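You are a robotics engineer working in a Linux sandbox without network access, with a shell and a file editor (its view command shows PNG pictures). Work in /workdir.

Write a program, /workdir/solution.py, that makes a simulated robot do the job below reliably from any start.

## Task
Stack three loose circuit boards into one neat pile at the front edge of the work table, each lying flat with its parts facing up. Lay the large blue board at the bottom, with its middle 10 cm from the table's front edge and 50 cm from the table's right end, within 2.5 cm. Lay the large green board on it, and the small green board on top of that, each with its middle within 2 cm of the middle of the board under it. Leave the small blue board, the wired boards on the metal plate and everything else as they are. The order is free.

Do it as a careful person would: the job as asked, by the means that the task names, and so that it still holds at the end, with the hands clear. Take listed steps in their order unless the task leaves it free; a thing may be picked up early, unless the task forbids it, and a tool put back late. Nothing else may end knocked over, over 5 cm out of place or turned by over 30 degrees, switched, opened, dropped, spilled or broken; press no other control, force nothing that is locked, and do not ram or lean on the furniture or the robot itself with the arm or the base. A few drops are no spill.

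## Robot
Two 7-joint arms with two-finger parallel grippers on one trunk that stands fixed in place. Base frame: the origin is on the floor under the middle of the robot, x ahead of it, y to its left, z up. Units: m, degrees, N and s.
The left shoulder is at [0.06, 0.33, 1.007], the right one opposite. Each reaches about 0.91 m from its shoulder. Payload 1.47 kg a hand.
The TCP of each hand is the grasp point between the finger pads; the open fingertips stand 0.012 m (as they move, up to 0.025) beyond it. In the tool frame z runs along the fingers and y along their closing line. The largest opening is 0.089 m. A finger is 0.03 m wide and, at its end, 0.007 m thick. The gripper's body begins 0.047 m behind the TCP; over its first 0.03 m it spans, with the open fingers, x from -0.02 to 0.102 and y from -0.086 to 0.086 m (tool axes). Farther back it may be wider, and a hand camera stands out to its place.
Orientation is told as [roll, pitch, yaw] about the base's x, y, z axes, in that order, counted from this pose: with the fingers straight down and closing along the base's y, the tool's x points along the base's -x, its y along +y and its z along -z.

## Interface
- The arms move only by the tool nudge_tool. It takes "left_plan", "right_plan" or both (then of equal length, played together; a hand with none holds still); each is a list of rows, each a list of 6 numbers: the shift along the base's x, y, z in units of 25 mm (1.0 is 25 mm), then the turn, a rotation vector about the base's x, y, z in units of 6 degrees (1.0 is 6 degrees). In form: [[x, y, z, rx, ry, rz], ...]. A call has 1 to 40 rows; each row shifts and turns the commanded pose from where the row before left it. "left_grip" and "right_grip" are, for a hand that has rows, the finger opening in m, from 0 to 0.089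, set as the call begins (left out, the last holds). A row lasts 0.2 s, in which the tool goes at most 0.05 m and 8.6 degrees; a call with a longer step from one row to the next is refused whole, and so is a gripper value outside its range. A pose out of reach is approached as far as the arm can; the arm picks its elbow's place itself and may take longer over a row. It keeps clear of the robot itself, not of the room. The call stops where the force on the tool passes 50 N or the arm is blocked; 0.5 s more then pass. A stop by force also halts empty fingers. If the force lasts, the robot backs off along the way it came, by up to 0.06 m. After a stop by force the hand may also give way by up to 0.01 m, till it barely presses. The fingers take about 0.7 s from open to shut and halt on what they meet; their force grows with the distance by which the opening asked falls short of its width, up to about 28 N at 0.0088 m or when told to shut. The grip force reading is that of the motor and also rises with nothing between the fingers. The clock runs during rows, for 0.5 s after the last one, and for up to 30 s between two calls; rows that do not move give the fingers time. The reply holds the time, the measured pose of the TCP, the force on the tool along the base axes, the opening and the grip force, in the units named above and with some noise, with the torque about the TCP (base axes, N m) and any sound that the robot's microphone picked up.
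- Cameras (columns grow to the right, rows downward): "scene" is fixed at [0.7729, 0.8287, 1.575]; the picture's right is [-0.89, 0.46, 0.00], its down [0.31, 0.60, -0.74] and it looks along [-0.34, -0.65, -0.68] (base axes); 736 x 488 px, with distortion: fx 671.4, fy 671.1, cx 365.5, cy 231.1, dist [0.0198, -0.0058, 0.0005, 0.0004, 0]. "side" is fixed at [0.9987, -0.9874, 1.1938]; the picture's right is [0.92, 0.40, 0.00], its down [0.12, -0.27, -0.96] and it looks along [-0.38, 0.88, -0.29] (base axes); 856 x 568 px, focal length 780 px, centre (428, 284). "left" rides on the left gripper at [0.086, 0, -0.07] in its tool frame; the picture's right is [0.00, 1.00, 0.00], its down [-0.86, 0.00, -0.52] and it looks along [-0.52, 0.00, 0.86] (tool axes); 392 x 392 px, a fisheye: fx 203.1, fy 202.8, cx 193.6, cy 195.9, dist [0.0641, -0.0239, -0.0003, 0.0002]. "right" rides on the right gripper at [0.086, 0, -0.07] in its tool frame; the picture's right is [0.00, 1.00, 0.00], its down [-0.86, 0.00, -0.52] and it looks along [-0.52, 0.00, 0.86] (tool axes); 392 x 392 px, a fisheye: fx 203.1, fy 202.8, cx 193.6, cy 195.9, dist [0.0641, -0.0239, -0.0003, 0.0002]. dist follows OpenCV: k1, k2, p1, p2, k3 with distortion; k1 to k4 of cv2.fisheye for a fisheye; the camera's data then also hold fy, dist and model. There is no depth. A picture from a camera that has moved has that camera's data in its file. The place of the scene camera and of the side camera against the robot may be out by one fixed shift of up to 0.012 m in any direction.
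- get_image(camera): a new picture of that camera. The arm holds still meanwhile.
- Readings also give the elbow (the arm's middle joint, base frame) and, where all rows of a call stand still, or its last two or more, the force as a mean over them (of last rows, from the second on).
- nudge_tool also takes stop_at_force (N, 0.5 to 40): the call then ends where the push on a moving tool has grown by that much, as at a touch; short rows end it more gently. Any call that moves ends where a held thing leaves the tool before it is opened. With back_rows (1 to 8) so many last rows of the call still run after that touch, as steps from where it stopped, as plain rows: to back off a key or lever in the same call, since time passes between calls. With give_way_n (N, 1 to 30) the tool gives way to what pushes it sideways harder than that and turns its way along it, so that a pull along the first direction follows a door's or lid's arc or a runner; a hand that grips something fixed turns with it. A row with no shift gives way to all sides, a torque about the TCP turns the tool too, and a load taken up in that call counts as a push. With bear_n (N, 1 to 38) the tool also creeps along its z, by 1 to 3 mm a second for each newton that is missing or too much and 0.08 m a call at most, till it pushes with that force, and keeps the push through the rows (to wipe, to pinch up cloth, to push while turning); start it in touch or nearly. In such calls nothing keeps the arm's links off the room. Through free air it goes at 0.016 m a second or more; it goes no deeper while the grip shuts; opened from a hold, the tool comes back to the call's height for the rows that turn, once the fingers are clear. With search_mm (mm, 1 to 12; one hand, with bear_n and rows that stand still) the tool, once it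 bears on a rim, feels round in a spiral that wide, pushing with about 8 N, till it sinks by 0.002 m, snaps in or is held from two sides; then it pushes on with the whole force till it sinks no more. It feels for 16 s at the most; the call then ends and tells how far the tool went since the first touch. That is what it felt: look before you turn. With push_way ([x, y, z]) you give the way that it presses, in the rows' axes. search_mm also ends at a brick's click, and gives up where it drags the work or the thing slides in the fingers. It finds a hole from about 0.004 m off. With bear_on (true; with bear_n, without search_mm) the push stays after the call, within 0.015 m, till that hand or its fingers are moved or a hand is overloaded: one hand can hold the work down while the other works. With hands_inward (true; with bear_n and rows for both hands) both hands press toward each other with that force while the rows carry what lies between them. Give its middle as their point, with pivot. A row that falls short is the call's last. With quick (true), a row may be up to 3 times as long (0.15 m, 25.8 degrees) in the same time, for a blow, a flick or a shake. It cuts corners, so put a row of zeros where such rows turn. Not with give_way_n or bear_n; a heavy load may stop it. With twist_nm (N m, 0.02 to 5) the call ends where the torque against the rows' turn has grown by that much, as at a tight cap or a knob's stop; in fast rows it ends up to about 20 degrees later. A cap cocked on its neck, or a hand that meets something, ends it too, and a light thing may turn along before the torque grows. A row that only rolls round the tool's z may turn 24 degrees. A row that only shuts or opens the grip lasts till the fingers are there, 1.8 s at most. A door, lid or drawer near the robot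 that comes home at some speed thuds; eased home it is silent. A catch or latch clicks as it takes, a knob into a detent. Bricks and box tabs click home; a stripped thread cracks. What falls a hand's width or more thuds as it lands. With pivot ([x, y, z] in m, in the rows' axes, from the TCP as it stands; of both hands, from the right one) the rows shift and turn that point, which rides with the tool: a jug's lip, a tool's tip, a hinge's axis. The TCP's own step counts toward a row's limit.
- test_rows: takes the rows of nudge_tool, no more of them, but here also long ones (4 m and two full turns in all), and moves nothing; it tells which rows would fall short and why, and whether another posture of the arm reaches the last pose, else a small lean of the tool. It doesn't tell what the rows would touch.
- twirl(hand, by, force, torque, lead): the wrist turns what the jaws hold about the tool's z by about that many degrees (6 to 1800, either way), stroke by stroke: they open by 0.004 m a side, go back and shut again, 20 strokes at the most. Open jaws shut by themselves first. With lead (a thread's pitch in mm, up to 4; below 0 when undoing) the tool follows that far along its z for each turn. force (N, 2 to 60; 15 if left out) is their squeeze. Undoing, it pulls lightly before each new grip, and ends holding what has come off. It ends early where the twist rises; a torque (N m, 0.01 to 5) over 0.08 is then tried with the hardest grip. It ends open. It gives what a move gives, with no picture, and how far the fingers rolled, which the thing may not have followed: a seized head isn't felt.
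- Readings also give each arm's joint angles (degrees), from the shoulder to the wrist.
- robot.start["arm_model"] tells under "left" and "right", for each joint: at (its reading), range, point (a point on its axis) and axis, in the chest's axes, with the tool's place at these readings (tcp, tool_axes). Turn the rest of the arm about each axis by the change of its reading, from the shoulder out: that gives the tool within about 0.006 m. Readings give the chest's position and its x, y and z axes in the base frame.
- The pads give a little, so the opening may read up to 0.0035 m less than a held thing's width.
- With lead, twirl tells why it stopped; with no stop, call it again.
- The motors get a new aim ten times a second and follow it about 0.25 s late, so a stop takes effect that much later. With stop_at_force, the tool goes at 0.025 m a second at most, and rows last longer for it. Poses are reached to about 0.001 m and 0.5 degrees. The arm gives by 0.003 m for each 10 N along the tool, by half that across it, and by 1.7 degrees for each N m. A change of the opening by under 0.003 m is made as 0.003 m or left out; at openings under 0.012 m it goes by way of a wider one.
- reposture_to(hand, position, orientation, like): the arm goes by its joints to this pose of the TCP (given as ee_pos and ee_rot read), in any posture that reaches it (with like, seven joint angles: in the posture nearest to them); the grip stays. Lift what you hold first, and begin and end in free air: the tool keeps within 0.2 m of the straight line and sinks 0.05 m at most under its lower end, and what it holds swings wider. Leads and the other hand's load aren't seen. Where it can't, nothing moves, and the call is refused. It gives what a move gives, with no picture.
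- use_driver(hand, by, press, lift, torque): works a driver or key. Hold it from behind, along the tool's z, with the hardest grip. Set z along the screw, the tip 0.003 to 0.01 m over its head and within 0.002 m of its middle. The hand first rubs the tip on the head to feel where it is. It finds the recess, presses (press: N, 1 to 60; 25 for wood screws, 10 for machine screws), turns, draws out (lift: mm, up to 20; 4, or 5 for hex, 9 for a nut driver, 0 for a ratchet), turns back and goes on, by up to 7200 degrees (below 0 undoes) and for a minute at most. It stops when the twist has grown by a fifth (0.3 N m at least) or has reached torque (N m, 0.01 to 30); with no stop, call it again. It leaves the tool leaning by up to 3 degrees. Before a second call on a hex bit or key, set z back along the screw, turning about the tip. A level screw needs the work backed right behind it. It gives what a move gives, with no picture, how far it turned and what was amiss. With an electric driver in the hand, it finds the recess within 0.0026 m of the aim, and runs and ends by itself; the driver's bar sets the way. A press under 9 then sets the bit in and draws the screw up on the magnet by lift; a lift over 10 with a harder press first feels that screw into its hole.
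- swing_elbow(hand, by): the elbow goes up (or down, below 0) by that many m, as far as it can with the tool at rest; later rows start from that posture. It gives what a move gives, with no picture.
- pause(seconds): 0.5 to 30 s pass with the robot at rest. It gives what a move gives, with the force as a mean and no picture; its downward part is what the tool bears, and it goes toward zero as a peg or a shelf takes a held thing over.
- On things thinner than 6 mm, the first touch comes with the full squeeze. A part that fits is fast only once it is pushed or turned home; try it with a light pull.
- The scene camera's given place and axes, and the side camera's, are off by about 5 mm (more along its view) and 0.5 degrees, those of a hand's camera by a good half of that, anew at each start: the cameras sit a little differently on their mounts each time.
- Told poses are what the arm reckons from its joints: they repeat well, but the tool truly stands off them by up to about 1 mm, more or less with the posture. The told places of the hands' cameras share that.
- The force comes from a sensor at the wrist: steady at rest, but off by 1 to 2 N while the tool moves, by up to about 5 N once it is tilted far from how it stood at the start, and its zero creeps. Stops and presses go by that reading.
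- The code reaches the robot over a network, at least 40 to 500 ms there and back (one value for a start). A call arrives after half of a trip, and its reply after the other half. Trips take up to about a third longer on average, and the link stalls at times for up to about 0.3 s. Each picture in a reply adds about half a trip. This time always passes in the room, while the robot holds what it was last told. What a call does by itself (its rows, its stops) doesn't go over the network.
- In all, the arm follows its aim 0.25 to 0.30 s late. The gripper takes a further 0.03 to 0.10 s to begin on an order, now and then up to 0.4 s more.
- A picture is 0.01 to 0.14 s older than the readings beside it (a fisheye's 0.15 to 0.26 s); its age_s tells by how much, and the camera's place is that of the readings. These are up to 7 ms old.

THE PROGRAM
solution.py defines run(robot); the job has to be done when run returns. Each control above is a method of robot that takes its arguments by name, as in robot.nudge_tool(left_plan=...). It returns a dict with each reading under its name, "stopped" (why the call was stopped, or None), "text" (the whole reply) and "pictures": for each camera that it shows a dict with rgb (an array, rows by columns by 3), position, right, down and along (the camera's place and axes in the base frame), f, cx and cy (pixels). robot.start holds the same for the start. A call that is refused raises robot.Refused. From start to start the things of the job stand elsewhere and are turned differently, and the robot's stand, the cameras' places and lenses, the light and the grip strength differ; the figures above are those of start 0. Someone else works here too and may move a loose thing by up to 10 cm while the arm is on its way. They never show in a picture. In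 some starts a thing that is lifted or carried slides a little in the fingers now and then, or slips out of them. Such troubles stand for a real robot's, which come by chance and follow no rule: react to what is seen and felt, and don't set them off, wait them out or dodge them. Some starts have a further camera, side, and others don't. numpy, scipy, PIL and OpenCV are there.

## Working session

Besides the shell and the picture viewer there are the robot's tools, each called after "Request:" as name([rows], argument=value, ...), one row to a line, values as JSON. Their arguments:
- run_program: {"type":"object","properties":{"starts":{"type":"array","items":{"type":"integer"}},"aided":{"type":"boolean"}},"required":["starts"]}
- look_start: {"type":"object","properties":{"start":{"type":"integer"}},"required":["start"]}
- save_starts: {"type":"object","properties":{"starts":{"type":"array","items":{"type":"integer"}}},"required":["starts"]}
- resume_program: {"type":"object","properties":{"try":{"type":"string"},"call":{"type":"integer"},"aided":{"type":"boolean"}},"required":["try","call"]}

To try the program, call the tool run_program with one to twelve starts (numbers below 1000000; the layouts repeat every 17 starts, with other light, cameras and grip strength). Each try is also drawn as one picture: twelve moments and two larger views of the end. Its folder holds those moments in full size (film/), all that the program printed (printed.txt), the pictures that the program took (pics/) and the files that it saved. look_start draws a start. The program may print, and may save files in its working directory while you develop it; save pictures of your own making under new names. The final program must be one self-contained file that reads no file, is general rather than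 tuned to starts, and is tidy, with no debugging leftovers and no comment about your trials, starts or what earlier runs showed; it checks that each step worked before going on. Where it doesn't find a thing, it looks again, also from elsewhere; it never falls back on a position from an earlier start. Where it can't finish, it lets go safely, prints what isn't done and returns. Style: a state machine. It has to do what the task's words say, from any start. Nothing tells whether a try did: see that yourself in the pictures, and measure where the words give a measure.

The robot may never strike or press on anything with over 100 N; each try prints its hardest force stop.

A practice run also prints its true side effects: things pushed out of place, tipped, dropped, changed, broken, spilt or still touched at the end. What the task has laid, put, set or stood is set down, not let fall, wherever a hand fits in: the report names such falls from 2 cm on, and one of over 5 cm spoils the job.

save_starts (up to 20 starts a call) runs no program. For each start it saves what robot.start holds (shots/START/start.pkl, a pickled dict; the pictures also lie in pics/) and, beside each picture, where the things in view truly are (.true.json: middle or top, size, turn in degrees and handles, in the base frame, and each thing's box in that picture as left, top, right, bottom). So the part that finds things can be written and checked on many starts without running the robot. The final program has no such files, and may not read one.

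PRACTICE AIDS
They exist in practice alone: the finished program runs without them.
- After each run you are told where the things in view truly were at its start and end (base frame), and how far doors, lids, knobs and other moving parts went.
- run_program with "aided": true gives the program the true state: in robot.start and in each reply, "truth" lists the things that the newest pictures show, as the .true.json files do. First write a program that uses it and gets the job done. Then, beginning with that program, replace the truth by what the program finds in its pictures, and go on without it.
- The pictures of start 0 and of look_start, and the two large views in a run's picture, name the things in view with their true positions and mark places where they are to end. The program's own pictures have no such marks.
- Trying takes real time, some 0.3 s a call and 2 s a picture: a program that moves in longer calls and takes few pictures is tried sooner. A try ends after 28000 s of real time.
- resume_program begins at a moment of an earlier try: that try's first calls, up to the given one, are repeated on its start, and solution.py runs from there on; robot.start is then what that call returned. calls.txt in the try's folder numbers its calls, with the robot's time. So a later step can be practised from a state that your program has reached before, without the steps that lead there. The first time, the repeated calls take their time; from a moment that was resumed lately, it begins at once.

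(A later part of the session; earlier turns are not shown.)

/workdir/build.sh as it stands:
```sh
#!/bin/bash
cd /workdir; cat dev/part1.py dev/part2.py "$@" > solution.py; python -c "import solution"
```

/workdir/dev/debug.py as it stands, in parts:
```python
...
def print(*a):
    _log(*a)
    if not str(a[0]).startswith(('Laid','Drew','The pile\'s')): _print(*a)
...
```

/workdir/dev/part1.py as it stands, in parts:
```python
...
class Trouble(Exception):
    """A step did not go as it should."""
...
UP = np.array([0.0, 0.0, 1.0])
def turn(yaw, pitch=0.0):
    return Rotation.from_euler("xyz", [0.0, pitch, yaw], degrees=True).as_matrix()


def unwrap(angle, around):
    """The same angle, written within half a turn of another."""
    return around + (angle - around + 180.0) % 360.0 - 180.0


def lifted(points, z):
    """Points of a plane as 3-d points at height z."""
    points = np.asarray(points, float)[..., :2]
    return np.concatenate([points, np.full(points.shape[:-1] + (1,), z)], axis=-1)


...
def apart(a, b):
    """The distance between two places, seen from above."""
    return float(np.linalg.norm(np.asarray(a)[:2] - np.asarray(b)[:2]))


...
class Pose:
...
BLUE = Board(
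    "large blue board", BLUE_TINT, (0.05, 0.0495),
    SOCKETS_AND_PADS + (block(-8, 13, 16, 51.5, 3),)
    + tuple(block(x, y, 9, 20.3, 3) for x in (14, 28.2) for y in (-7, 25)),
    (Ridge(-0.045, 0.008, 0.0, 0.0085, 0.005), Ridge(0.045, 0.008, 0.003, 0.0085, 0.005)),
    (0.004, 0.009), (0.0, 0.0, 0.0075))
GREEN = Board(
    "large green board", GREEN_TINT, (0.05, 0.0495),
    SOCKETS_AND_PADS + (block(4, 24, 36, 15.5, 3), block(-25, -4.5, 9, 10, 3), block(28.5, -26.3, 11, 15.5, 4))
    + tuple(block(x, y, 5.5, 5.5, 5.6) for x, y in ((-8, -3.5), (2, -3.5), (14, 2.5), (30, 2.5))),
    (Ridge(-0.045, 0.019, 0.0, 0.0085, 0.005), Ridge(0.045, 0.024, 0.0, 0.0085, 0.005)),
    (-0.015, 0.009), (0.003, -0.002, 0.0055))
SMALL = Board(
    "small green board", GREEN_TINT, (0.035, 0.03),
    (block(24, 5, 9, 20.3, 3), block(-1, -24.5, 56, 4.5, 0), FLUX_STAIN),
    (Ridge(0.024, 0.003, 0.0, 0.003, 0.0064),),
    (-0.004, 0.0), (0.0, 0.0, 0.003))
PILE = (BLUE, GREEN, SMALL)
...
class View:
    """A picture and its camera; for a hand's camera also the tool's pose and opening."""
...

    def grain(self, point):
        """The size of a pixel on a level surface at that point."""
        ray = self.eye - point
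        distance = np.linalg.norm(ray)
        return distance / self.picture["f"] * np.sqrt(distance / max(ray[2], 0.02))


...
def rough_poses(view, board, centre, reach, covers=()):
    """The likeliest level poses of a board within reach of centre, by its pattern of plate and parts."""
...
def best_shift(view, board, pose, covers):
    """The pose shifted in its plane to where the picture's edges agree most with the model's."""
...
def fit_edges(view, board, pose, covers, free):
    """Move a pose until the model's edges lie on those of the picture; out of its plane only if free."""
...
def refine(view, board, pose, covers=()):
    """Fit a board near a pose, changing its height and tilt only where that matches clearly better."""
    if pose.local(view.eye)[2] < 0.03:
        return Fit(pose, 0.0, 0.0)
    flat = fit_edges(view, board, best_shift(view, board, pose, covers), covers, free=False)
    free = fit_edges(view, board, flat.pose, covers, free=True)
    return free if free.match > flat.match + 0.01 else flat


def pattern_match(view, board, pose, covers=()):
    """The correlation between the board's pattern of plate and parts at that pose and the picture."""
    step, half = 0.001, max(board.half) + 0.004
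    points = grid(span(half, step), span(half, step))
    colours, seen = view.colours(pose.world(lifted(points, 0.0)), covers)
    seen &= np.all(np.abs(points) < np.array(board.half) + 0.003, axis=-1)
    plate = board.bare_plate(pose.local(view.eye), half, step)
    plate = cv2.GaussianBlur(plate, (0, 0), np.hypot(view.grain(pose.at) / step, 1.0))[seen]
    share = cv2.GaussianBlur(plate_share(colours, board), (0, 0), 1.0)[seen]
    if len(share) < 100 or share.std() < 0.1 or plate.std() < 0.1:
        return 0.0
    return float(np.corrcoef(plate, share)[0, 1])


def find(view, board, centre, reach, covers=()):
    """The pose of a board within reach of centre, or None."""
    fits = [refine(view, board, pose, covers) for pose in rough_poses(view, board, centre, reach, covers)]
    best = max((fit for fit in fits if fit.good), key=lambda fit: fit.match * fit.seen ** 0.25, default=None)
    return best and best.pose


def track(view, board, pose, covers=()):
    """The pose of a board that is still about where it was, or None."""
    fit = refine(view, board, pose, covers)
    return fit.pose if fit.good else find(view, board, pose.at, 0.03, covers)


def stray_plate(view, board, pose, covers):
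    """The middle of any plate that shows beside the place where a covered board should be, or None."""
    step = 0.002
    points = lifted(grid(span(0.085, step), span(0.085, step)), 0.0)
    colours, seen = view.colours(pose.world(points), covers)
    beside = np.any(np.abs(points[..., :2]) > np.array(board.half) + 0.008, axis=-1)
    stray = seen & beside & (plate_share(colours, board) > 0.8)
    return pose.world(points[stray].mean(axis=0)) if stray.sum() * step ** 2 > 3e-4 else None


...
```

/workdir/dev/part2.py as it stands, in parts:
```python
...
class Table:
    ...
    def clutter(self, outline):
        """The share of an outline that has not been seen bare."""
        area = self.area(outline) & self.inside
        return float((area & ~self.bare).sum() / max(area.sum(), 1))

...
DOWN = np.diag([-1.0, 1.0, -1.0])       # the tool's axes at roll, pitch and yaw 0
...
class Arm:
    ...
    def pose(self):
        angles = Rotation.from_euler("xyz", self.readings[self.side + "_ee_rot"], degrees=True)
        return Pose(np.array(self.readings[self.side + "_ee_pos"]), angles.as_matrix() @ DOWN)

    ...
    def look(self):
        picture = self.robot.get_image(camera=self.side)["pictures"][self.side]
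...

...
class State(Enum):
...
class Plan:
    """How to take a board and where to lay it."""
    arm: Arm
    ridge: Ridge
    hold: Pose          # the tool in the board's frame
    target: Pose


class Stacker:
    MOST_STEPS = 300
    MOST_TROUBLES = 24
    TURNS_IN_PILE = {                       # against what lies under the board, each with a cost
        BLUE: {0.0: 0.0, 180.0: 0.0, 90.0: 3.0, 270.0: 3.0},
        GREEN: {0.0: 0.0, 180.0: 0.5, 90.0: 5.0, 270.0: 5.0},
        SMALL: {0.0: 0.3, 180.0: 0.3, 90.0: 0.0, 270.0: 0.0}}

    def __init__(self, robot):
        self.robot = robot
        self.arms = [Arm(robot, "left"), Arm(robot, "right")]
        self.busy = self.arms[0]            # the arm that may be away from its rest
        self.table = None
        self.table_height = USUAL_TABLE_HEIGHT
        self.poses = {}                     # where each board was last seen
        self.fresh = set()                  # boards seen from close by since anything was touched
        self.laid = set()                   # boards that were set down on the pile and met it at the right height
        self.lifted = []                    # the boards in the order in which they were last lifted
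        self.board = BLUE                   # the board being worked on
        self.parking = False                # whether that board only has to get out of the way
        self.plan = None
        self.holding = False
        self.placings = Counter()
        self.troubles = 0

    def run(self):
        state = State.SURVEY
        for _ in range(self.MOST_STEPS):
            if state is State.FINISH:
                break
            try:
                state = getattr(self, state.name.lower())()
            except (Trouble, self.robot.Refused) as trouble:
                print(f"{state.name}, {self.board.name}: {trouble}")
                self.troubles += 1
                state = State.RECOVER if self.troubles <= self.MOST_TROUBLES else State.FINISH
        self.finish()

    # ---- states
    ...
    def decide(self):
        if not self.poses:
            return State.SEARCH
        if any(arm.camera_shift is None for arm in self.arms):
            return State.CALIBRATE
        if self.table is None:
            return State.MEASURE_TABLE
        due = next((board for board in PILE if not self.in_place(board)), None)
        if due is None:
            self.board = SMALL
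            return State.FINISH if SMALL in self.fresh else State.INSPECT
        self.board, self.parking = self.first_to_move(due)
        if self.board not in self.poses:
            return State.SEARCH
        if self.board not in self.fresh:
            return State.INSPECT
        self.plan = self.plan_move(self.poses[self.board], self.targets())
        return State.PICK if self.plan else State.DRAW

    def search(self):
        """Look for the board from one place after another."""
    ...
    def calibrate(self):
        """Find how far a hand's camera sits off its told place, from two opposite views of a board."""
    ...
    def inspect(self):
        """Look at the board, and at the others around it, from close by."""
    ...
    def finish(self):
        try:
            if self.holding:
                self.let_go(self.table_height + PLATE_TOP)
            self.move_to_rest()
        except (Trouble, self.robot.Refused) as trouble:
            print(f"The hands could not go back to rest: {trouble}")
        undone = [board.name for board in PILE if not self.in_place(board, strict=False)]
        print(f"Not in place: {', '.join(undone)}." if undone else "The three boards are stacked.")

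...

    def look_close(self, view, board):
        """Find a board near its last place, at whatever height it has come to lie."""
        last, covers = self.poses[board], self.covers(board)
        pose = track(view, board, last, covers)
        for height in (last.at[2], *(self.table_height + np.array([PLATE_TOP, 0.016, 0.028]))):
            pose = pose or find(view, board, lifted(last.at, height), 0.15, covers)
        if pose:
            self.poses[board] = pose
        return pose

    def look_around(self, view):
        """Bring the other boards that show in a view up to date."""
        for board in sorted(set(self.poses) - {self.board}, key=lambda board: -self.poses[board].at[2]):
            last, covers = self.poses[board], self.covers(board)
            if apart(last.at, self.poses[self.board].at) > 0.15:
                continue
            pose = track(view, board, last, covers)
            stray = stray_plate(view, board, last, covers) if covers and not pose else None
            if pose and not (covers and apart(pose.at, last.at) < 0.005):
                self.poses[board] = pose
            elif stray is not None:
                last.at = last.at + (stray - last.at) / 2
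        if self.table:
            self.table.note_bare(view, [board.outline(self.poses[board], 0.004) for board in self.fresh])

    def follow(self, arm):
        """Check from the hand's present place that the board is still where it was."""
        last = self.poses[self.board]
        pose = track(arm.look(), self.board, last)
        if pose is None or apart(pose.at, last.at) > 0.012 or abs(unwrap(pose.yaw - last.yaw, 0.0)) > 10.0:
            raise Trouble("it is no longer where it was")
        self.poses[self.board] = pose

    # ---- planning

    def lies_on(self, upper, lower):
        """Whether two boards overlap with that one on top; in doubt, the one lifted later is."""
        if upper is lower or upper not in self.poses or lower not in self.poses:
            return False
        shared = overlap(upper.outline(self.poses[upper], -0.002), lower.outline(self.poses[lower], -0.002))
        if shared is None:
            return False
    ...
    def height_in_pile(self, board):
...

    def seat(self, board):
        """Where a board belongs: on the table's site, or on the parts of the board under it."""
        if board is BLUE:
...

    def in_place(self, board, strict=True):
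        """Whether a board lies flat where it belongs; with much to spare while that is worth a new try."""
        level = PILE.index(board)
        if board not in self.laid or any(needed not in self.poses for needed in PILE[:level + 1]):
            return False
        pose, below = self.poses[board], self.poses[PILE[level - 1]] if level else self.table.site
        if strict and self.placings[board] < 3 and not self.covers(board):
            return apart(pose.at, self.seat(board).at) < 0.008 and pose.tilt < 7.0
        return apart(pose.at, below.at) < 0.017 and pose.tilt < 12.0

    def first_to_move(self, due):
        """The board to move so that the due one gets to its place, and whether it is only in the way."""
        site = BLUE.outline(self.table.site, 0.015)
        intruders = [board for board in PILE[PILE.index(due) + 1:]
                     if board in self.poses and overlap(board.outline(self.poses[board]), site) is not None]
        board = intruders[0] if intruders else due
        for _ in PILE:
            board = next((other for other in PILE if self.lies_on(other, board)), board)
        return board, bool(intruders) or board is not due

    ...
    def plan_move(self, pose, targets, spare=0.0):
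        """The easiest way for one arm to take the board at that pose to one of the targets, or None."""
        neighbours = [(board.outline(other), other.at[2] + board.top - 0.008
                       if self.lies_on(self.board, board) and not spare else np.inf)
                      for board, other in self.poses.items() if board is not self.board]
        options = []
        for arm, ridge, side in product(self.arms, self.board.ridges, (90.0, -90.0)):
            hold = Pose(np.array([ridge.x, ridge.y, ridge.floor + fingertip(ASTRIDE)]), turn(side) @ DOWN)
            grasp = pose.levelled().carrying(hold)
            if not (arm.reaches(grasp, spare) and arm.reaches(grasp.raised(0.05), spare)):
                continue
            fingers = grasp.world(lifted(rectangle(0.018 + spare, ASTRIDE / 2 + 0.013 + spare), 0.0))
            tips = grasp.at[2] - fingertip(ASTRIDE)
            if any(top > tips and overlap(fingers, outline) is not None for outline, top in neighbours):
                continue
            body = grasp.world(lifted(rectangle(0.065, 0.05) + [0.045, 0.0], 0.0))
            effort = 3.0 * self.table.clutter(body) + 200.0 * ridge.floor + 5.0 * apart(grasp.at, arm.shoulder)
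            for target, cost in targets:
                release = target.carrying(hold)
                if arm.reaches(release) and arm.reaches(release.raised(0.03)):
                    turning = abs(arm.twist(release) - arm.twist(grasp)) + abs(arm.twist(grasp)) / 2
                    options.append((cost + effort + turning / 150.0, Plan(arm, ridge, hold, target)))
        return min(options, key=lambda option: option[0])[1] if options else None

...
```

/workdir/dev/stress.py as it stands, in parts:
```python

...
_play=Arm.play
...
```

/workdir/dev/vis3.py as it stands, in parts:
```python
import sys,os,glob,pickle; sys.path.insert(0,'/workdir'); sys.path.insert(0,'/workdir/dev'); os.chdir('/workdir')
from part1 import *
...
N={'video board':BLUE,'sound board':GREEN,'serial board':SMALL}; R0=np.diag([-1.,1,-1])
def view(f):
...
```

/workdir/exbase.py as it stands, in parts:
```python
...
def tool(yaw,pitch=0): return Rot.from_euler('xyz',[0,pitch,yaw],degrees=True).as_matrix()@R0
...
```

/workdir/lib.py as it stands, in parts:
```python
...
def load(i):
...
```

```bash
cd /workdir && cat > dev/t_h.py <<'E'
import sys,os,glob,pickle; sys.path.insert(0,'/workdir'); sys.path.insert(0,'/workdir/dev'); os.chdir('/workdir')
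from vis3 import *
seen=set()
for f in sorted(glob.glob(f'runs/{sys.argv[1]}/p*inspect.pkl')):
    v,D=view(f); n=[k for k in N if N[k].name==D['board']][0]; b=N[n]; t=D['truth'][n]
    last=Pose(*D['poses'][b.name]); tz=t['centre'][2]+(0.0008 if b is SMALL else -0.002)
    key=(f.split('/')[1],n,tuple(np.round(t['centre'],2)),t['tilt'])
    if key in seen or (abs(last.at[2]-tz)<0.009 and t['tilt']<3): continue
    seen.add(key)
    out=''
    for h in (0.763,0.771,0.779,0.787,0.795):
        fit=refine(v,b,Pose(lifted(last.at,h),turn(last.yaw)))
        out+=' | %.2f z%+3.0f t%2.0f e%2.0f'%(fit.match,1e3*(fit.pose.at[2]-tz),fit.pose.tilt,1e3*apart(fit.pose.at,t['centre']))
    print(f[9:].replace('_inspect.pkl','').replace('start',''),n[:3],'z%.3f t%2d'%(tz,t['tilt']),out)
E
time python dev/t_h.py '010*'
```

```text
104/p22_right sou z0.766 t 2  | 0.92 z -3 t 0 e 2 | 0.93 z -4 t 2 e 2 | 0.74 z+13 t 0 e 7 | 0.71 z+18 t 5 e 6 | 0.93 z -4 t 2 e 2
104/p34_right sou z0.766 t 2  | 0.93 z -3 t 0 e 2 | 0.93 z -4 t 2 e 2 | 0.74 z+13 t 0 e 6 | 0.75 z+19 t 6 e 7 | 0.93 z -4 t 2 e 2
104/p43_right ser z0.765 t 0  | 0.28 z -2 t 0 e14 | 0.28 z -4 t 1 e15 | 0.32 z+24 t 2 e 9 | 0.32 z+22 t 0 e10 | 0.42 z+34 t14 e 5
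104/p49_right ser z0.786 t 2  | 0.86 z -4 t 1 e 2 | 0.86 z -4 t 1 e 2 | 0.86 z -7 t 0 e 3 | 0.85 z -3 t 1 e 2 | 0.85 z -3 t 1 e 2
104/p53_right ser z0.787 t 0  | 0.78 z -7 t 0 e 3 | 0.79 z -6 t 1 e 2 | 0.78 z -8 t 0 e 3 | 0.78 z +0 t 0 e 1 | 0.79 z -4 t 1 e 2
120/p25_right sou z0.766 t 1  | 0.94 z -3 t 0 e 1 | 0.94 z -3 t 1 e 1 | 0.94 z -3 t 1 e 1 | 0.82 z+13 t 9 e 2 | 0.84 z+13 t11 e 1
120/p41_right ser z0.777 t19  | 0.77 z-14 t 0 e 1 | 0.78 z-16 t 1 e 1 | 0.79 z-14 t 3 e 1 | 0.83 z -9 t10 e 1 | 0.84 z -6 t14 e 1
120/p45_right ser z0.778 t20  | 0.75 z-15 t 0 e 3 | 0.76 z-12 t 0 e 2 | 0.75 z-10 t 0 e 2 | 0.75 z -8 t 1 e 2 | 0.81 z -7 t12 e 2
120/p47_right ser z0.773 t19  | 0.02 z-10 t 0 e42 | 0.02 z -8 t 0 e42 | 0.02 z -7 t 1 e42 | 0.02 z -6 t 1 e42 | -0.03 z+13 t 0 e45
121/p12_left vid z0.765 t 0  | 0.49 z -2 t 0 e 7 | 0.46 z +1 t 0 e 8 | 0.46 z +1 t 0 e 8 | 0.24 z+20 t 4 e10 | 0.24 z+30 t 0 e13
121/p30_right sou z0.777 t 0  | 0.93 z -3 t 1 e 3 | 0.92 z -6 t 0 e 4 | 0.92 z -3 t 1 e 3 | 0.92 z -3 t 1 e 3 | 0.73 z+18 t 6 e 5
121/p36_right ser z0.765 t 0  | 0.90 z -4 t 1 e 3 | 0.90 z -4 t 1 e 3 | 0.90 z -4 t 1 e 3 | 0.52 z+22 t 0 e 6 | 0.90 z -3 t 1 e 3
121/p41_right ser z0.765 t 0  | 0.91 z -5 t 0 e 3 | 0.91 z -5 t 1 e 3 | 0.91 z -4 t 1 e 3 | 0.91 z -4 t 1 e 3 | 0.48 z+30 t 0 e 6
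121/p47_right ser z0.785 t11  | 0.84 z -6 t 1 e 4 | 0.84 z -5 t 1 e 4 | 0.84 z -6 t 0 e 4 | 0.84 z -4 t 2 e 3 | 0.84 z -4 t 3 e 3
121/p50_right ser z0.765 t 0  | 0.06 z -1 t 0 e67 | 0.01 z+11 t 1 e62 | -0.03 z+14 t 0 e60 | 0.18 z+16 t 0 e66 | 0.12 z+30 t 0 e49
122/p19_right sou z0.772 t 7  | 0.93 z -0 t 6 e 1 | 0.93 z -0 t 6 e 1 | 0.93 z -0 t 6 e 1 | 0.93 z +0 t 6 e 1 | 0.78 z+20 t 9 e 5
122/p23_right sou z0.774 t 9  | 0.91 z -3 t 6 e 2 | 0.91 z -3 t 7 e 1 | 0.91 z -2 t 7 e 1 | 0.83 z+11 t 3 e 1 | 0.78 z+15 t 3 e 1
122/p32_right ser z0.765 t 0  | 0.91 z -3 t 1 e 1 | 0.91 z -3 t 1 e 1 | 0.91 z -3 t 1 e 1 | 0.50 z+22 t 0 e 1 | 0.47 z+25 t 1 e 1
122/p38_right ser z0.777 t21  | 0.22 z-14 t 0 e28 | 0.21 z -6 t 0 e28 | 0.21 z +2 t 0 e28 | 0.21 z+10 t 0 e28 | 0.17 z+18 t 0 e29
122/p61_right ser z0.787 t 0  | 0.83 z -1 t 1 e 1 | 0.83 z -0 t 1 e 1 | 0.83 z +0 t 1 e 1 | 0.83 z +0 t 0 e 1 | 0.83 z +1 t 1 e 1
123/p08_left vid z0.765 t 0  | 0.87 z -6 t 0 e 2 | 0.81 z -3 t 9 e 2 | 0.67 z+14 t 4 e 6 | 0.52 z+14 t10 e 3 | 0.34 z+27 t 2 e 3
123/p20_right sou z0.773 t 7  | 0.92 z -8 t 5 e 2 | 0.92 z -8 t 6 e 2 | 0.92 z -8 t 6 e 2 | 0.74 z+13 t 6 e 3 | 0.74 z+13 t 7 e 3
123/p23_right sou z0.772 t 7  | 0.93 z -8 t 6 e 2 | 0.93 z -8 t 6 e 2 | 0.93 z -8 t 6 e 3 | 0.73 z+12 t 5 e 4 | 0.73 z+12 t 5 e 4
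123/p27_right sou z0.774 t11  | 0.91 z -9 t 8 e 2 | 0.92 z -9 t 9 e 2 | 0.81 z +5 t 0 e 3 | 0.79 z+10 t 5 e 3 | 0.76 z+10 t 3 e 3
123/p33_right ser z0.765 t 0  | 0.91 z-10 t 1 e 2 | 0.91 z-10 t 1 e 2 | 0.53 z+14 t 0 e 8 | 0.47 z+18 t 0 e 3 | 0.46 z+18 t 0 e 3
123/p35_right ser z0.765 t 0  | 0.90 z-10 t 1 e 2 | 0.89 z-10 t 1 e 2 | 0.53 z+14 t 0 e 7 | 0.49 z+18 t 1 e 8 | 0.43 z+32 t15 e 5
123/p40_right ser z0.787 t 5  | 0.78 z -9 t 1 e 1 | 0.78 z -7 t 1 e 2 | 0.78 z -8 t 0 e 2 | 0.78 z -6 t 1 e 2 | 0.78 z -5 t 2 e 2
123/p44_right ser z0.787 t 5  | 0.79 z-10 t 1 e 1 | 0.79 z -8 t 0 e 2 | 0.79 z -8 t 0 e 2 | 0.79 z -6 t 1 e 2 | 0.72 z +8 t 0 e 6
124/p08_left vid z0.765 t 0  | 0.85 z -6 t 0 e 4 | 0.85 z -6 t 0 e 4 | 0.61 z+14 t 0 e 6 | 0.42 z+22 t10 e 5 | 0.32 z+29 t 1 e 6
124/p12_left vid z0.765 t 0  | -0.07 z -2 t 0 e44 | -0.09 z +6 t 0 e42 | -0.07 z+14 t 0 e46 | -0.08 z+22 t 0 e44 | -0.09 z+30 t 0 e43
124/p16_left vid z0.765 t 0  | -0.10 z -2 t 0 e31 | -0.10 z +6 t 0 e35 | -0.03 z+18 t 1 e26 | 0.35 z+20 t 6 e15 | 0.35 z+24 t 9 e16
124/p20_left vid z0.765 t 0  | 0.51 z -5 t 1 e11 | 0.62 z +5 t 1 e 9 | 0.53 z+10 t 2 e11 | 0.39 z +9 t 2 e14 | 0.11 z+30 t 0 e27
124/p41_right ser z0.765 t 0  | 0.91 z -4 t 1 e 1 | 0.91 z -4 t 1 e 1 | 0.91 z -4 t 1 e 1 | 0.91 z -4 t 1 e 1 | 0.91 z -4 t 1 e 1
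124/p47_right ser z0.776 t20  | 0.10 z-13 t 0 e18 | 0.11 z -5 t 0 e17 | 0.09 z +3 t 0 e18 | 0.10 z +1 t 1 e18 | 0.06 z+19 t 0 e20
124/p57_right ser z0.765 t 0  | 0.91 z -4 t 0 e 1 | 0.91 z -4 t 0 e 1 | 0.91 z -4 t 0 e 1 | 0.91 z -4 t 1 e 0 | 0.91 z -4 t 1 e 0
124/p73_right ser z0.787 t 0  | 0.77 z -2 t 1 e 1 | 0.78 z -1 t 1 e 1 | 0.78 z -1 t 1 e 1 | 0.78 z +0 t 0 e 1 | 0.78 z +0 t 0 e 1
real	0m5.213s
user	0m5.254s
sys	0m0.092s
```

```bash
cd /workdir && for s in 120 122 124; do echo == $s; grep -E '^  \[|^[A-Z]|DROP|rest' runs/010_start$s/log.txt | grep -v -E 'recover' | awk '/DROP small/{f=1} f' | head -24 | cut -c1-125; done
```

```text
== 120
  DROP small green board row 6 14
  [carry r p40 238s] ser [ 0.727 -0.053  0.798] y-135 t0.1 | err [0. 8.] true t19 z[0.759, 0.794]
CARRY, small green board: it is not in the fingers
  [inspect r p41 242s] ser [ 0.727 -0.06   0.772] y-138 t14.7 | err [-0.  1.] true t19 z[0.759, 0.794]
  [pick r p43 255s] ser [ 0.726 -0.061  0.775] y-139 t19.1 | err [-2.  0.] true t18 z[0.759, 0.793]
  DROP small green board row 0 7
  [carry r p44 261s] ser [ 0.723 -0.05   0.797] y-146 t0.1 | err [1. 6.] true t20 z[0.759, 0.794]
CARRY, small green board: it is not in the fingers
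  [inspect r p45 266s] ser [ 0.722 -0.054  0.772] y-155 t14.6 | err [0. 2.] true t20 z[0.759, 0.794]
Drew the small green board by 0.07 m.
  [draw r p46 279s] ser [ 0.751 -0.115  0.772] y-155 t14.6 | err [ 15. -43.] true t19 z[0.759, 0.785]
  [inspect r p47 282s] ser [ 0.736 -0.07   0.772] y-162 t0.0 | err [0. 2.] true t19 z[0.759, 0.785]
  [pick r p49 296s] ser [ 0.737 -0.071  0.766] y-162 t9.9 | err [-1.  0.] true t16 z[0.759, 0.783]
  [carry r p51 299s] ser [ 0.704 -0.     0.794] y-179 t2.0 | err [ 0. -0.] true t0 z[0.793, 0.8]
  rest small green board 0.4 table 0.7583
Laid the small green board down at [ 0.706 -0.001].
  [set_down r p51 307s] ser [ 0.706 -0.001  0.786] y179 t0.1 | err [1. 0.] true t0 z[0.782, 0.789]
  [inspect r p52 311s] ser [ 0.705 -0.     0.786] y179 t0.1 | err [-0.  1.] true t0 z[0.782, 0.789]
The three boards are stacked.
  [finish r p52 314s] vid [ 0.701 -0.     0.761] y0 t0.0 | err [ 0. -0.] true t0 z[0.76, 0.773] sou [0.702 0.001 0.773] y-1 t
== 122
  DROP small green board row 7 13
  [carry r p37 216s] ser [ 0.654 -0.077  0.798] y173 t0.2 | err [-26.  -1.] true t21 z[0.759, 0.793]
CARRY, small green board: it is not in the fingers
  [inspect r p40 225s]
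  [search l p41 231s] ser [ 0.676 -0.082  0.763] y-162 t0.0 | err [-4. -6.] true t21 z[0.759, 0.793]
  [inspect r p42 237s] sou [ 0.6   -0.05   0.777] y-0 t0.2 | err [ 0. -0.] true t0 z[0.772, 0.786]
  [pick r p44 250s] sou [ 0.601 -0.049  0.777] y0 t0.2 | err [ 1. -0.] true t0 z[0.772, 0.786]
  [carry r p46 254s] sou [0.6   0.1   0.791] y-0 t0.0 | err [ 1. -1.] true t0 z[0.788, 0.802]
  rest large green board 0.0 table 0.7585
Laid the large green board down at [0.6 0.1].
  [set_down r p46 266s] sou [0.6   0.1   0.763] y-0 t0.1 | err [ 1. -1.] true t0 z[0.76, 0.773]
  [inspect l p47 272s] sou [0.599 0.101 0.763] y-0 t0.1 | err [ 0. -0.] true t0 z[0.76, 0.773]
  [inspect r p48 278s] ser [ 0.683 -0.073  0.762] y-180 t1.6 | err [0. 1.] true t2 z[0.76, 0.769]
Drew the small green board by 0.03 m.
  [draw r p49 290s] ser [ 0.711 -0.075  0.762] y-180 t1.6 | err [-1. -1.] true t0 z[0.76, 0.767]
  [inspect r p50 293s] ser [ 0.712 -0.073  0.761] y180 t1.0 | err [0. 1.] true t0 z[0.76, 0.767]
  [inspect l p51 299s] sou [0.599 0.101 0.763] y-1 t0.1 | err [-0. -0.] true t0 z[0.76, 0.773]
  [pick l p53 311s] sou [0.599 0.1   0.763] y-1 t0.1 | err [0. 0.] true t0 z[0.76, 0.773]
  [carry l p55 316s] sou [ 0.6   -0.049  0.784] y0 t0.3 | err [ 0. -0.] true t0 z[0.78, 0.794]
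  rest large green board 0.7 table 0.7585
Laid the large green board down at [ 0.601 -0.049].
  [set_down l p55 322s] sou [ 0.601 -0.049  0.776] y1 t0.0 | err [ 0. -0.] true t0 z[0.772, 0.786]
  [inspect r p56 329s] sou [ 0.601 -0.049  0.776] y1 t0.0 | err [ 0. -0.] true t0 z[0.772, 0.786]
  [inspect r p57 331s] ser [ 0.711 -0.074  0.761] y-180 t1.0 | err [-1.  0.] true t0 z[0.76, 0.767]
== 124
  DROP small green board row 5 11
  [carry r p46 255s] ser [ 0.697 -0.102  0.798] y-97 t0.3 | err [-1. 13.] true t20 z[0.759, 0.79]
CARRY, small green board: it is not in the fingers
  [inspect r p47 259s] ser [ 0.7   -0.114  0.763] y-85 t0.0 | err [2. 1.] true t20 z[0.759, 0.79]
  [inspect r p48 260s] sou [ 0.655 -0.058  0.776] y2 t1.3 | err [ 1. -1.] true t0 z[0.772, 0.786]
  [pick r p50 273s] sou [ 0.655 -0.058  0.776] y2 t1.3 | err [ 2. -1.] true t0 z[0.772, 0.786]
  [carry r p52 278s] sou [0.651 0.095 0.79 ] y1 t3.0 | err [0. 1.] true t2 z[0.784, 0.801]
  rest large green board 2.5 table 0.7585
Laid the large green board down at [0.653 0.096].
  [set_down r p52 288s] sou [0.653 0.096 0.766] y2 t0.1 | err [ 0. -0.] true t0 z[0.76, 0.773]
  [inspect l p53 295s] sou [0.657 0.093 0.758] y3 t1.2 | err [ 4. -3.] true t0 z[0.76, 0.773]
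  [inspect r p54 301s] ser [ 0.702 -0.138  0.762] y-88 t1.5 | err [ 1. -1.] true t2 z[0.76, 0.769]
  [pick r p56 312s] ser [ 0.701 -0.138  0.763] y-88 t1.8 | err [-0. -1.] true t2 z[0.76, 0.769]
  [carry r p56 313s] ser [ 0.701 -0.138  0.785] y-88 t0.0 | err [-1.  2.] true t0 z[0.76, 0.767]
CARRY, small green board: it is not in the fingers
  [inspect r p57 318s] ser [ 0.702 -0.14   0.761] y-88 t0.5 | err [ 0. -0.] true t0 z[0.76, 0.767]
  [pick r p59 329s] ser [ 0.702 -0.141  0.762] y-88 t0.6 | err [-0. -1.] true t0 z[0.76, 0.767]
  [carry r p61 332s] ser [ 0.701 -0.205  0.785] y-88 t0.0 | err [ 0. -2.] true t0 z[0.781, 0.788]
  rest small green board -0.0 table 0.7587
Laid the small green board down at [ 0.701 -0.205].
  [set_down r p61 342s] ser [ 0.701 -0.205  0.763] y-88 t0.0 | err [ 0. -4.] true t0 z[0.76, 0.767]
  [inspect r p62 344s] ser [ 0.702 -0.202  0.76 ] y-88 t1.1 | err [ 1. -1.] true t0 z[0.76, 0.767]
  [inspect l p63 350s] sou [0.657 0.094 0.758] y3 t1.2 | err [ 4. -2.] true t0 z[0.76, 0.773]
  [pick l p65 361s] sou [0.653 0.095 0.757] y3 t0.5 | err [ 0. -1.] true t0 z[0.76, 0.773]
```

```bash
cd /workdir && python - <<'E'
p='dev/part1.py'; s=open(p).read()
old=s[s.index("    flat = fit_edges(view, board, best_shift"):s.index("def pattern_match")]
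new='''    best = fit_edges(view, board, best_shift(view, board, pose, covers), covers, free=False)
    for _ in range(3):
        free = fit_edges(view, board, best.pose, covers, free=True)
        if free.match < best.match + 0.01:
            break
        best = free
    return best


'''
s=s.replace(old,new)
old=s[s.index("def find(view, board"):s.index("def track(")]
new='''def best_pose(view, board, guesses, covers=()):
    """The pose that fits best among those near the guesses, or None; in doubt, a level one."""
    fits = [fit for fit in (refine(view, board, pose, covers) for pose in guesses) if fit.good]
    best = max(fits, key=lambda fit: fit.match + 0.2 * fit.seen - 0.0015 * fit.pose.tilt, default=None)
    return best and best.pose


def find(view, board, centre, reach, covers=()):
    """The pose of a board within reach of centre, or None."""
    return best_pose(view, board, rough_poses(view, board, centre, reach, covers), covers)


'''
s=s.replace(old,new)
old=s[s.index("    fit = refine(view, board, pose, covers)\n    return fit.pose if fit.good"):s.index("def stray_plate")]
new='''    return best_pose(view, board, [pose], covers) or find(view, board, pose.at, 0.03, covers)


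'''
s=s.replace(old,new)
s=s.replace('''    def grain(self, point):''','''    def in_line(self, point, height):
        """The point at that height which shows where this one does."""
        return self.eye + (point - self.eye) * (height - self.eye[2]) / (point[2] - self.eye[2])

    def grain(self, point):''')
open(p,'w').write(s)
p='dev/part2.py'; s=open(p).read()
old=s[s.index("    def look_close(self"):s.index("    def look_around(self")]
new='''    def look_close(self, view, board):
        """Find a board near its last place, however it has come to lie."""
        last, covers = self.poses[board], self.covers(board)
        guesses = [last]
        for level in (BLUE, SMALL):
            for rough in rough_poses(view, board, lifted(last.at, self.height_in_pile(level)), 0.15, covers)[:3]:
                guesses += self.ways_to_lie(view, board, rough)
        pose = best_pose(view, board, guesses, covers)
        if pose:
            self.poses[board] = pose
        return pose

    def ways_to_lie(self, view, board, pose):
        """Poses that look much like a level one: at each height of the pile, or leaning on another board."""
        poses = [Pose(view.in_line(pose.at, self.height_in_pile(level)), pose.axes) for level in PILE]
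        near = [where.at for other, where in self.poses.items()
                if other is not board and 0.02 < apart(where.at, pose.at) < other.radius + board.radius]
        for tilt in (0.17, 0.35) if near else ():
            hinge = np.cross(np.mean(near, axis=0) - pose.at, UP)
            lean = Rotation.from_rotvec(tilt * hinge / (np.linalg.norm(hinge) + 1e-9)).as_matrix()
            poses.append(Pose(view.in_line(pose.at, poses[0].at[2] + tilt * board.half[1]), lean @ pose.axes))
        return poses

'''
s=s.replace(old,new)
open(p,'w').write(s)
E
./build.sh; cat > dev/t_close.py <<'E'
import sys,os,glob,pickle,time,collections; sys.path.insert(0,'/workdir'); os.chdir('/workdir')
from solution import *
from multiprocessing import Pool
N={'video board':BLUE,'sound board':GREEN,'serial board':SMALL}
def view(f):
    d=pickle.load(open(f,'rb')); h=os.path.basename(f).split('_')[1]
    L=d['last']; tool=Pose(np.array(L[h+'_ee_pos']),Rotation.from_euler('xyz',L[h+'_ee_rot'],degrees=True).as_matrix()@DOWN)
    return View(d['pic'],tool,L[h+'_width'],0.0 if d.get('shift') is None else tool.axes@d['shift']),d
def one(f):
    cv2.setNumThreads(1)
    v,D=view(f); n=[k for k in N if N[k].name==D['board']][0]; b=N[n]; t=D['truth'][n]
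    tz=t['centre'][2]+(0.0008 if b is SMALL else -0.002)
    S=Stacker.__new__(Stacker); S.poses={x:Pose(*D['poses'][x.name]) for x in PILE if x.name in D['poses']}; S.table_height=D['height']; S.lifted=[b]
    t0=time.process_time(); p=S.look_close(v,b); dt=time.process_time()-t0
    key=n[:3]+(' tilted' if t['tilt']>3 else ' high' if tz>0.77 else ' table')+' '+f.split('_')[-1][:4]
    if p is None: return key,f,None,t['tilt']
    return key,f,[1e3*apart(p.at,t['centre']),1e3*(p.at[2]-tz),p.tilt-t['tilt'],abs(unwrap(p.yaw-t['yaw'],0)),dt],t['tilt']
if __name__=='__main__':
    fs=sorted(sum([glob.glob(f'runs/{p}/p*inspect.pkl')+glob.glob(f'runs/{p}/p*calibrate.pkl') for p in sys.argv[1:]],[]))
    R=collections.defaultdict(list)
    for key,f,r,tt in Pool(os.cpu_count()).map(one,fs):
        if r is None: print('none',f,key,tt); continue
        R[key].append(r)
        if r[0]>8 or abs(r[1])>11 or abs(r[2])>6 or r[3]>6: print('odd',f,key,tt,np.round(r,1))
    for k in sorted(R):
        a=np.array(R[k]); print('%-16s n%3d xy %.1f %4.1f z %5.1f %4.1f %4.1f dtilt %5.1f %.1f %.1f yaw %.1f time %.1f'%(k,len(a),np.median(a[:,0]),a[:,0].max(),*np.percentile(a[:,1],[0,50,100]),*np.percentile(a[:,2],[0,50,100]),a[:,3].max(),a[:,4].mean()))
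E
nproc; time OMP_NUM_THREADS=1 OPENBLAS_NUM_THREADS=1 python dev/t_close.py '00[89]*' '010*'
```

```text
2
odd runs/008_start13/p02_left_calibrate.pkl vid table cali 0 [  8.6 -10.4   0.    0.2   1.3]
odd runs/009_start109/p03_left_calibrate.pkl vid table cali 0 [  8.6 -10.4   0.    0.6   1.1]
odd runs/010_start120/p47_right_inspect.pkl ser tilted insp 19 [ 2.1 -4.9 -9.3  0.4  0.8]
ser high insp    n 39 xy 2.4  6.2 z  -8.1 -4.0  5.2 dtilt  -1.3 0.5 3.1 yaw 1.1 time 0.7
ser table insp   n 58 xy 2.1  5.9 z -10.2 -5.2  3.7 dtilt  -0.4 0.6 5.4 yaw 1.0 time 0.8
ser tilted insp  n 18 xy 1.4  3.3 z -10.3 -5.5 -3.2 dtilt  -9.3 -4.1 1.1 yaw 0.9 time 0.8
sou high insp    n 31 xy 1.5  4.4 z  -8.4 -2.9 -0.6 dtilt   0.0 0.4 1.7 yaw 1.0 time 1.2
sou table cali   n 44 xy 2.9  5.8 z -10.4 -3.9 -0.8 dtilt   0.0 0.2 5.7 yaw 0.9 time 1.1
sou table insp   n 48 xy 1.9  5.0 z -10.2 -4.0 -1.6 dtilt  -1.0 0.4 1.4 yaw 0.8 time 1.1
sou tilted insp  n  6 xy 1.6  2.5 z  -8.1 -4.3 -0.1 dtilt  -1.1 0.4 1.3 yaw 0.9 time 1.7
vid table cali   n 46 xy 3.0  8.6 z -10.4 -4.0  1.7 dtilt   0.0 0.2 0.7 yaw 0.8 time 1.1
vid table insp   n 66 xy 2.3  5.5 z -10.4 -5.3  2.7 dtilt   0.0 0.2 1.4 yaw 0.7 time 1.1
real	3m0.372s
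user	5m53.073s
sys	0m2.661s
```

```bash
cd /workdir && python - <<'E'
p='dev/part2.py'; s=open(p).read()
def rep(a,b):
    global s
    assert s.count(a)==1,(s.count(a),a)
    s=s.replace(a,b)
rep('''    arm: Arm
    ridge: Ridge
    hold: Pose ''','''    arm: Arm
    ridge: Ridge
    side: float         # the tool's turn against the board
    hold: Pose ''')
rep('''    MOST_TROUBLES = 24
''','''    MOST_TROUBLES = 30
    MOST_PLACINGS = 3
''')
rep('''        self.placings = Counter()
        self.troubles = 0
''','''        self.lost_at = None                 # where a board should have been when the hand last missed it
        self.placings = Counter()           # by board
        self.failures = Counter()           # by arm, ridge and side
        self.troubles = 0
''')
rep('''                self.troubles += 1
''','''                self.troubles += 1
                if state in (State.PICK, State.CARRY, State.SET_DOWN):
                    self.failures[self.plan.arm, self.plan.ridge, self.plan.side] += 1
''')
rep('''        return State.PICK if self.plan else State.DRAW
''','''        if self.plan:
            return State.PICK
        if self.parking or not self.near_place(self.board):
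            return State.DRAW
        self.laid.add(self.board)
        self.placings[self.board] = self.MOST_PLACINGS
        return State.DECIDE
''')
old=s[s.index("    def follow(self, arm)"):s.index("    # ---- planning")]
rep(old,'''    def follow(self, arm):
        """Check from the hand's present place that the board is still where it was.

        If it was missed there before and has since been seen unmoved, this view is not to be trusted."""
        last = self.poses[self.board]
        pose = track(arm.look(), self.board, last)
        if pose and apart(pose.at, last.at) < 0.012 and abs(unwrap(pose.yaw - last.yaw, 0.0)) < 10.0:
            self.poses[self.board] = pose
        elif self.lost_at is None or apart(self.lost_at, last.at) > 0.005:
            self.lost_at = last.at.copy()
            raise Trouble("it is no longer where it was")

''')
old=s[s.index("    def in_place(self"):s.index("    def first_to_move")]
rep(old,'''    def near_place(self, board):
        """Whether a board lies flat on what belongs under it, as near to the middle as the job asks."""
        level = PILE.index(board)
        if any(needed not in self.poses for needed in PILE[:level + 1]):
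            return False
        pose, below = self.poses[board], self.poses[PILE[level - 1]] if level else self.table.site
        return apart(pose.at, below.at) < 0.017 and pose.tilt < 10.0

    def in_place(self, board):
        """Whether a board was laid where it belongs; with much to spare while that is worth a new try."""
        if board not in self.laid or not self.near_place(board):
            return False
        if self.placings[board] >= self.MOST_PLACINGS or self.covers(board):
            return True
        return apart(self.poses[board].at, self.seat(board).at) < 0.008 and self.poses[board].tilt < 7.0

''')
rep('''        undone = [board.name for board in PILE if not self.in_place(board, strict=False)]
''','''        undone = [board.name for board in PILE if not (board in self.laid and self.near_place(board))]
''')
rep('''            effort = 3.0 * self.table.clutter(body) + 200.0 * ridge.floor + 5.0 * apart(grasp.at, arm.shoulder)
''','''            effort = (3.0 * self.table.clutter(body) + 200.0 * ridge.floor + 5.0 * apart(grasp.at, arm.shoulder)
                      + 0.3 * self.failures[arm, ridge, side])
''')
rep('''                    options.append((cost + effort + turning / 150.0, Plan(arm, ridge, hold, target)))
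''','''                    stretch = max(apart(release.at, arm.shoulder) - 0.68, 0.0)
                    options.append((cost + effort + turning / 150.0 + 30.0 * stretch,
                                    Plan(arm, ridge, side, hold, target)))
''')
open(p,'w').write(s)
E
./build.sh dev/debug.py dev/stress.py
cat > dev/sum.py <<'E'
import sys,glob,re,pickle,numpy as np,collections
for d in sorted(sum([glob.glob('/workdir/runs/'+p) for p in sys.argv[1:]],[])):
    L=open(d+'/log.txt').read()
    st=collections.Counter(re.findall(r'\n  \[(\w+) ',L)); 
    D=pickle.load(open(sorted(glob.glob(d+'/p*.pkl'),key=lambda f:int(re.search(r'/p(\d+)_',f)[1]))[-1],'rb')); T=D['truth']
    def rel(a,b):
        a,b=T[a],T[b]; y=np.radians(b['yaw']); v=np.array(a['centre'][:2])-b['centre'][:2]
        return '%s %d t%d'%(np.round(1e3*np.array([v[0]*np.cos(y)+v[1]*np.sin(y),-v[0]*np.sin(y)+v[1]*np.cos(y)])).astype(int), round((a['yaw']-b['yaw']+45)%360-45), a['tilt'])
    tb=T['work table']['centre']; e=np.round(1e3*(np.array(T['video board']['centre'][:2])-[tb[0]-.344,tb[1]-.35])).astype(int)
    print(d[18:].replace('start',''),'blue',e,'green',rel('sound board','video board'),'small',rel('serial board','sound board'),'|',*[f'{k[:4]}{st[k]}' for k in('search','draw','pick','set_down','recover')])
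E
```

```text
(no output)
```

Request:
run_program(starts=[104,125,126,127,128,129,131,133], aided=true)

```text
start 104: the program ran to its end; ended at 273 s after 163 calls; force stops 0; side effects: none; picture: runs/011_start104/film.png
truly, at the start (base frame, m): video board middle [0.734, 0.193, 0.767], turned -150.0 degrees; work table middle [1.044, 0.3, 0.38], turned -90.0 degrees; sound board middle [0.78, -0.267, 0.767], turned -17.0 degrees; serial board middle [0.865, -0.059, 0.764], turned 78.0 degrees
truly, at the end (base frame, m): video board middle [0.701, -0.054, 0.767], turned 1.0 degrees; work table middle [1.044, 0.3, 0.38], turned -90.0 degrees; sound board middle [0.703, -0.056, 0.779], turned 2.0 degrees; serial board middle [0.707, -0.058, 0.786], turned 92.0 degrees
truly, parts that move: voltage dial turns from 0 (shut) to 270 (open) degrees: 0 at the start, 0 to 0 on the way, 0 at the end
CARRY, large green board: it is not in the fingers
CARRY, large green board: it is not in the fingers
CARRY, small green board: it is not in the fingers
CARRY, small green board: it is not in the fingers
The three boards are stacked.

start 125: the program ran to its end; ended at 333 s after 189 calls; force stops 0; side effects: none; picture: runs/011_start125/film.png
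truly, at the start (base frame, m): video board middle [0.748, 0.203, 0.767], turned 163.0 degrees; work table middle [0.994, 0.35, 0.38], turned -90.0 degrees; sound board middle [0.726, -0.301, 0.767], turned 51.0 degrees; serial board middle [0.806, -0.062, 0.764], turned -129.0 degrees; lamp shade middle [0.864, 0.732, 1.209], turned to 0.0 degrees (shut 0.0, open 40.0)
truly, at the end (base frame, m): video board middle [0.649, -0.001, 0.767], turned 180.0 degrees; work table middle [0.994, 0.35, 0.38], turned -90.0 degrees; sound board middle [0.647, 0.001, 0.779], turned -179.0 degrees; serial board middle [0.643, 0.003, 0.786], turned -90.0 degrees
truly, parts that move: lamp shade turns from 0 (shut) to 40 (open) degrees: 0 at the start, 0 to 0 on the way, 0 at the end
CARRY, large blue board: it is not in the fingers
CARRY, large green board: it is not in the fingers
CARRY, large green board: it is not in the fingers
CARRY, large green board: it is not in the fingers
CARRY, small green board: it is not in the fingers
CARRY, small green board: it is not in the fingers
The three boards are stacked.

start 126: the program ran to its end; ended at 1152 s after 571 calls; force stops 0; side effects: none; picture: runs/011_start126/film.png
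truly, at the start (base frame, m): video board middle [0.636, 0.182, 0.767], turned 44.0 degrees; work table middle [0.944, 0.3, 0.38], turned -90.0 degrees; sound board middle [0.649, -0.293, 0.767], turned -48.0 degrees; serial board middle [0.751, -0.04, 0.764], turned 35.0 degrees; flux brush middle [0.768, -0.26, 0.766], turned -90.0 degrees; dead logic chip middle [0.795, -0.37, 0.768], turned -95.0 degrees; scrap tray middle [0.795, -0.39, 0.77], turned -90.0 degrees; dead logic chip middle [0.797, -0.39, 0.768], turned -89.0 degrees; dead logic chip middle [0.799, -0.41, 0.768], turned -83.0 degrees; glass dish middle [0.81, -0.49, 0.772], turned -90.0 degrees
truly, at the end (base frame, m): video board middle [0.598, -0.052, 0.767], turned 0.0 degrees; work table middle [0.944, 0.3, 0.38], turned -90.0 degrees; sound board middle [0.597, -0.049, 0.779], turned -3.0 degrees; serial board middle [0.601, -0.048, 0.786], turned 88.0 degrees; flux brush middle [0.768, -0.26, 0.766], turned -90.0 degrees; dead logic chip middle [0.795, -0.37, 0.768], turned -95.0 degrees; scrap tray middle [0.795, -0.39, 0.77], turned -90.0 degrees; dead logic chip middle [0.797, -0.39, 0.768], turned -89.0 degrees; dead logic chip middle [0.799, -0.41, 0.768], turned -83.0 degrees; glass dish middle [0.81, -0.49, 0.772], turned -90.0 degrees
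CARRY, large green board: it is not in the fingers
CARRY, large green board: it is not in the fingers
CARRY, small green board: it is not in the fingers
PICK, small green board: the right hand fell short of its pose
CARRY, small green board: it is not in the fingers
The three boards are stacked.

start 127: the program ran to its end; ended at 310 s after 161 calls; force stops 0; side effects: none; picture: runs/011_start127/film.png
truly, at the start (base frame, m): video board middle [0.683, 0.219, 0.767], turned -31.0 degrees; work table middle [0.994, 0.35, 0.38], turned -90.0 degrees; sound board middle [0.684, -0.215, 0.767], turned 125.0 degrees; serial board middle [0.819, -0.044, 0.764], turned 103.0 degrees; flux brush middle [0.818, -0.21, 0.766], turned -90.0 degrees
truly, at the end (base frame, m): video board middle [0.65, -0.001, 0.767], turned 0.0 degrees; work table middle [0.994, 0.35, 0.38], turned -90.0 degrees; sound board middle [0.649, 0.001, 0.779], turned -179.0 degrees; serial board middle [0.645, 0.005, 0.786], turned 91.0 degrees
CARRY, large green board: it is not in the fingers
CARRY, large green board: it is not in the fingers
CARRY, small green board: it is not in the fingers
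PICK, small green board: it is no longer where it was
CARRY, small green board: it is not in the fingers
The three boards are stacked.

start 128: the program ran to its end; ended at 283 s after 158 calls; force stops 0; side effects: none; picture: runs/011_start128/film.png
truly, at the start (base frame, m): video board middle [0.689, 0.232, 0.767], turned 86.0 degrees; work table middle [0.994, 0.35, 0.38], turned -90.0 degrees; sound board middle [0.669, -0.264, 0.767], turned 99.0 degrees; serial board middle [0.8, -0.07, 0.764], turned -80.0 degrees; flux brush middle [0.818, -0.21, 0.766], turned -90.0 degrees
truly, at the end (base frame, m): video board middle [0.651, -0.001, 0.767], turned 0.0 degrees; work table middle [0.994, 0.35, 0.38], turned -90.0 degrees; sound board middle [0.655, 0.003, 0.779], turned -179.0 degrees; serial board middle [0.653, 0.005, 0.786], turned -90.0 degrees
CARRY, large green board: it is not in the fingers
CARRY, large green board: it is not in the fingers
CARRY, small green board: it is not in the fingers
CARRY, small green board: it is not in the fingers
The three boards are stacked.

start 129: the program ran to its end; ended at 400 s after 190 calls; force stops 0; side effects: none; picture: runs/011_start129/film.png
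truly, at the start (base frame, m): video board middle [0.719, 0.242, 0.767], turned 147.0 degrees; work table middle [0.994, 0.4, 0.38], turned -90.0 degrees; sound board middle [0.666, -0.173, 0.767], turned 167.0 degrees; serial board middle [0.8, -0.02, 0.764], turned -80.0 degrees; flux brush middle [0.819, -0.16, 0.766], turned -90.0 degrees; scrap tray middle [0.845, -0.29, 0.77], turned -90.0 degrees; dead logic chip middle [0.849, -0.31, 0.768], turned -83.0 degrees
truly, at the end (base frame, m): video board middle [0.653, 0.05, 0.767], turned -1.0 degrees; work table middle [0.994, 0.4, 0.38], turned -90.0 degrees; sound board middle [0.654, 0.047, 0.779], turned 180.0 degrees; serial board middle [0.654, 0.047, 0.786], turned -91.0 degrees
PICK, large blue board: it is no longer where it was
SET_DOWN, large green board: it is not in the fingers
CARRY, large green board: it is not in the fingers
SET_DOWN, small green board: it is not in the fingers
CARRY, small green board: it is not in the fingers
The three boards are stacked.

start 131: the program ran to its end; ended at 299 s after 161 calls; force stops 0; side effects: none; picture: runs/011_start131/film.png
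truly, at the start (base frame, m): video board middle [0.734, 0.225, 0.767], turned 72.0 degrees; work table middle [1.044, 0.35, 0.38], turned -90.0 degrees; sound board middle [0.739, -0.212, 0.767], turned 151.0 degrees; serial board middle [0.867, -0.046, 0.764], turned -174.0 degrees
truly, at the end (base frame, m): video board middle [0.702, -0.002, 0.767], turned 0.0 degrees; work table middle [1.044, 0.35, 0.38], turned -90.0 degrees; sound board middle [0.704, 0.001, 0.779], turned -180.0 degrees; serial board middle [0.701, 0.003, 0.786], turned -180.0 degrees
PICK, large green board: it is no longer where it was
SET_DOWN, large green board: it is not in the fingers
CARRY, large green board: it is not in the fingers
CARRY, small green board: it is not in the fingers
CARRY, small green board: it is not in the fingers
The three boards are stacked.

start 133: the program ran to its end; ended at 288 s after 166 calls; force stops 0; side effects: none; picture: runs/011_start133/film.png
truly, at the start (base frame, m): video board middle [0.762, 0.221, 0.767], turned 87.0 degrees; work table middle [1.044, 0.35, 0.38], turned -90.0 degrees; sound board middle [0.768, -0.268, 0.767], turned -93.0 degrees; serial board middle [0.853, -0.003, 0.764], turned 89.0 degrees; flux brush middle [0.868, -0.21, 0.766], turned -90.0 degrees; dead logic chip middle [0.895, -0.32, 0.768], turned -95.0 degrees; scrap tray middle [0.895, -0.34, 0.77], turned -90.0 degrees; dead logic chip middle [0.899, -0.36, 0.768], turned -83.0 degrees; glass dish middle [0.91, -0.44, 0.772], turned -90.0 degrees
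truly, at the end (base frame, m): video board middle [0.701, -0.001, 0.767], turned 0.0 degrees; work table middle [1.044, 0.35, 0.38], turned -90.0 degrees; sound board middle [0.7, -0.001, 0.779], turned -180.0 degrees; serial board middle [0.693, 0.002, 0.786], turned 89.0 degrees
CARRY, large green board: it is not in the fingers
CARRY, large green board: it is not in the fingers
CARRY, small green board: it is not in the fingers
CARRY, small green board: it is not in the fingers
The three boards are stacked.
```

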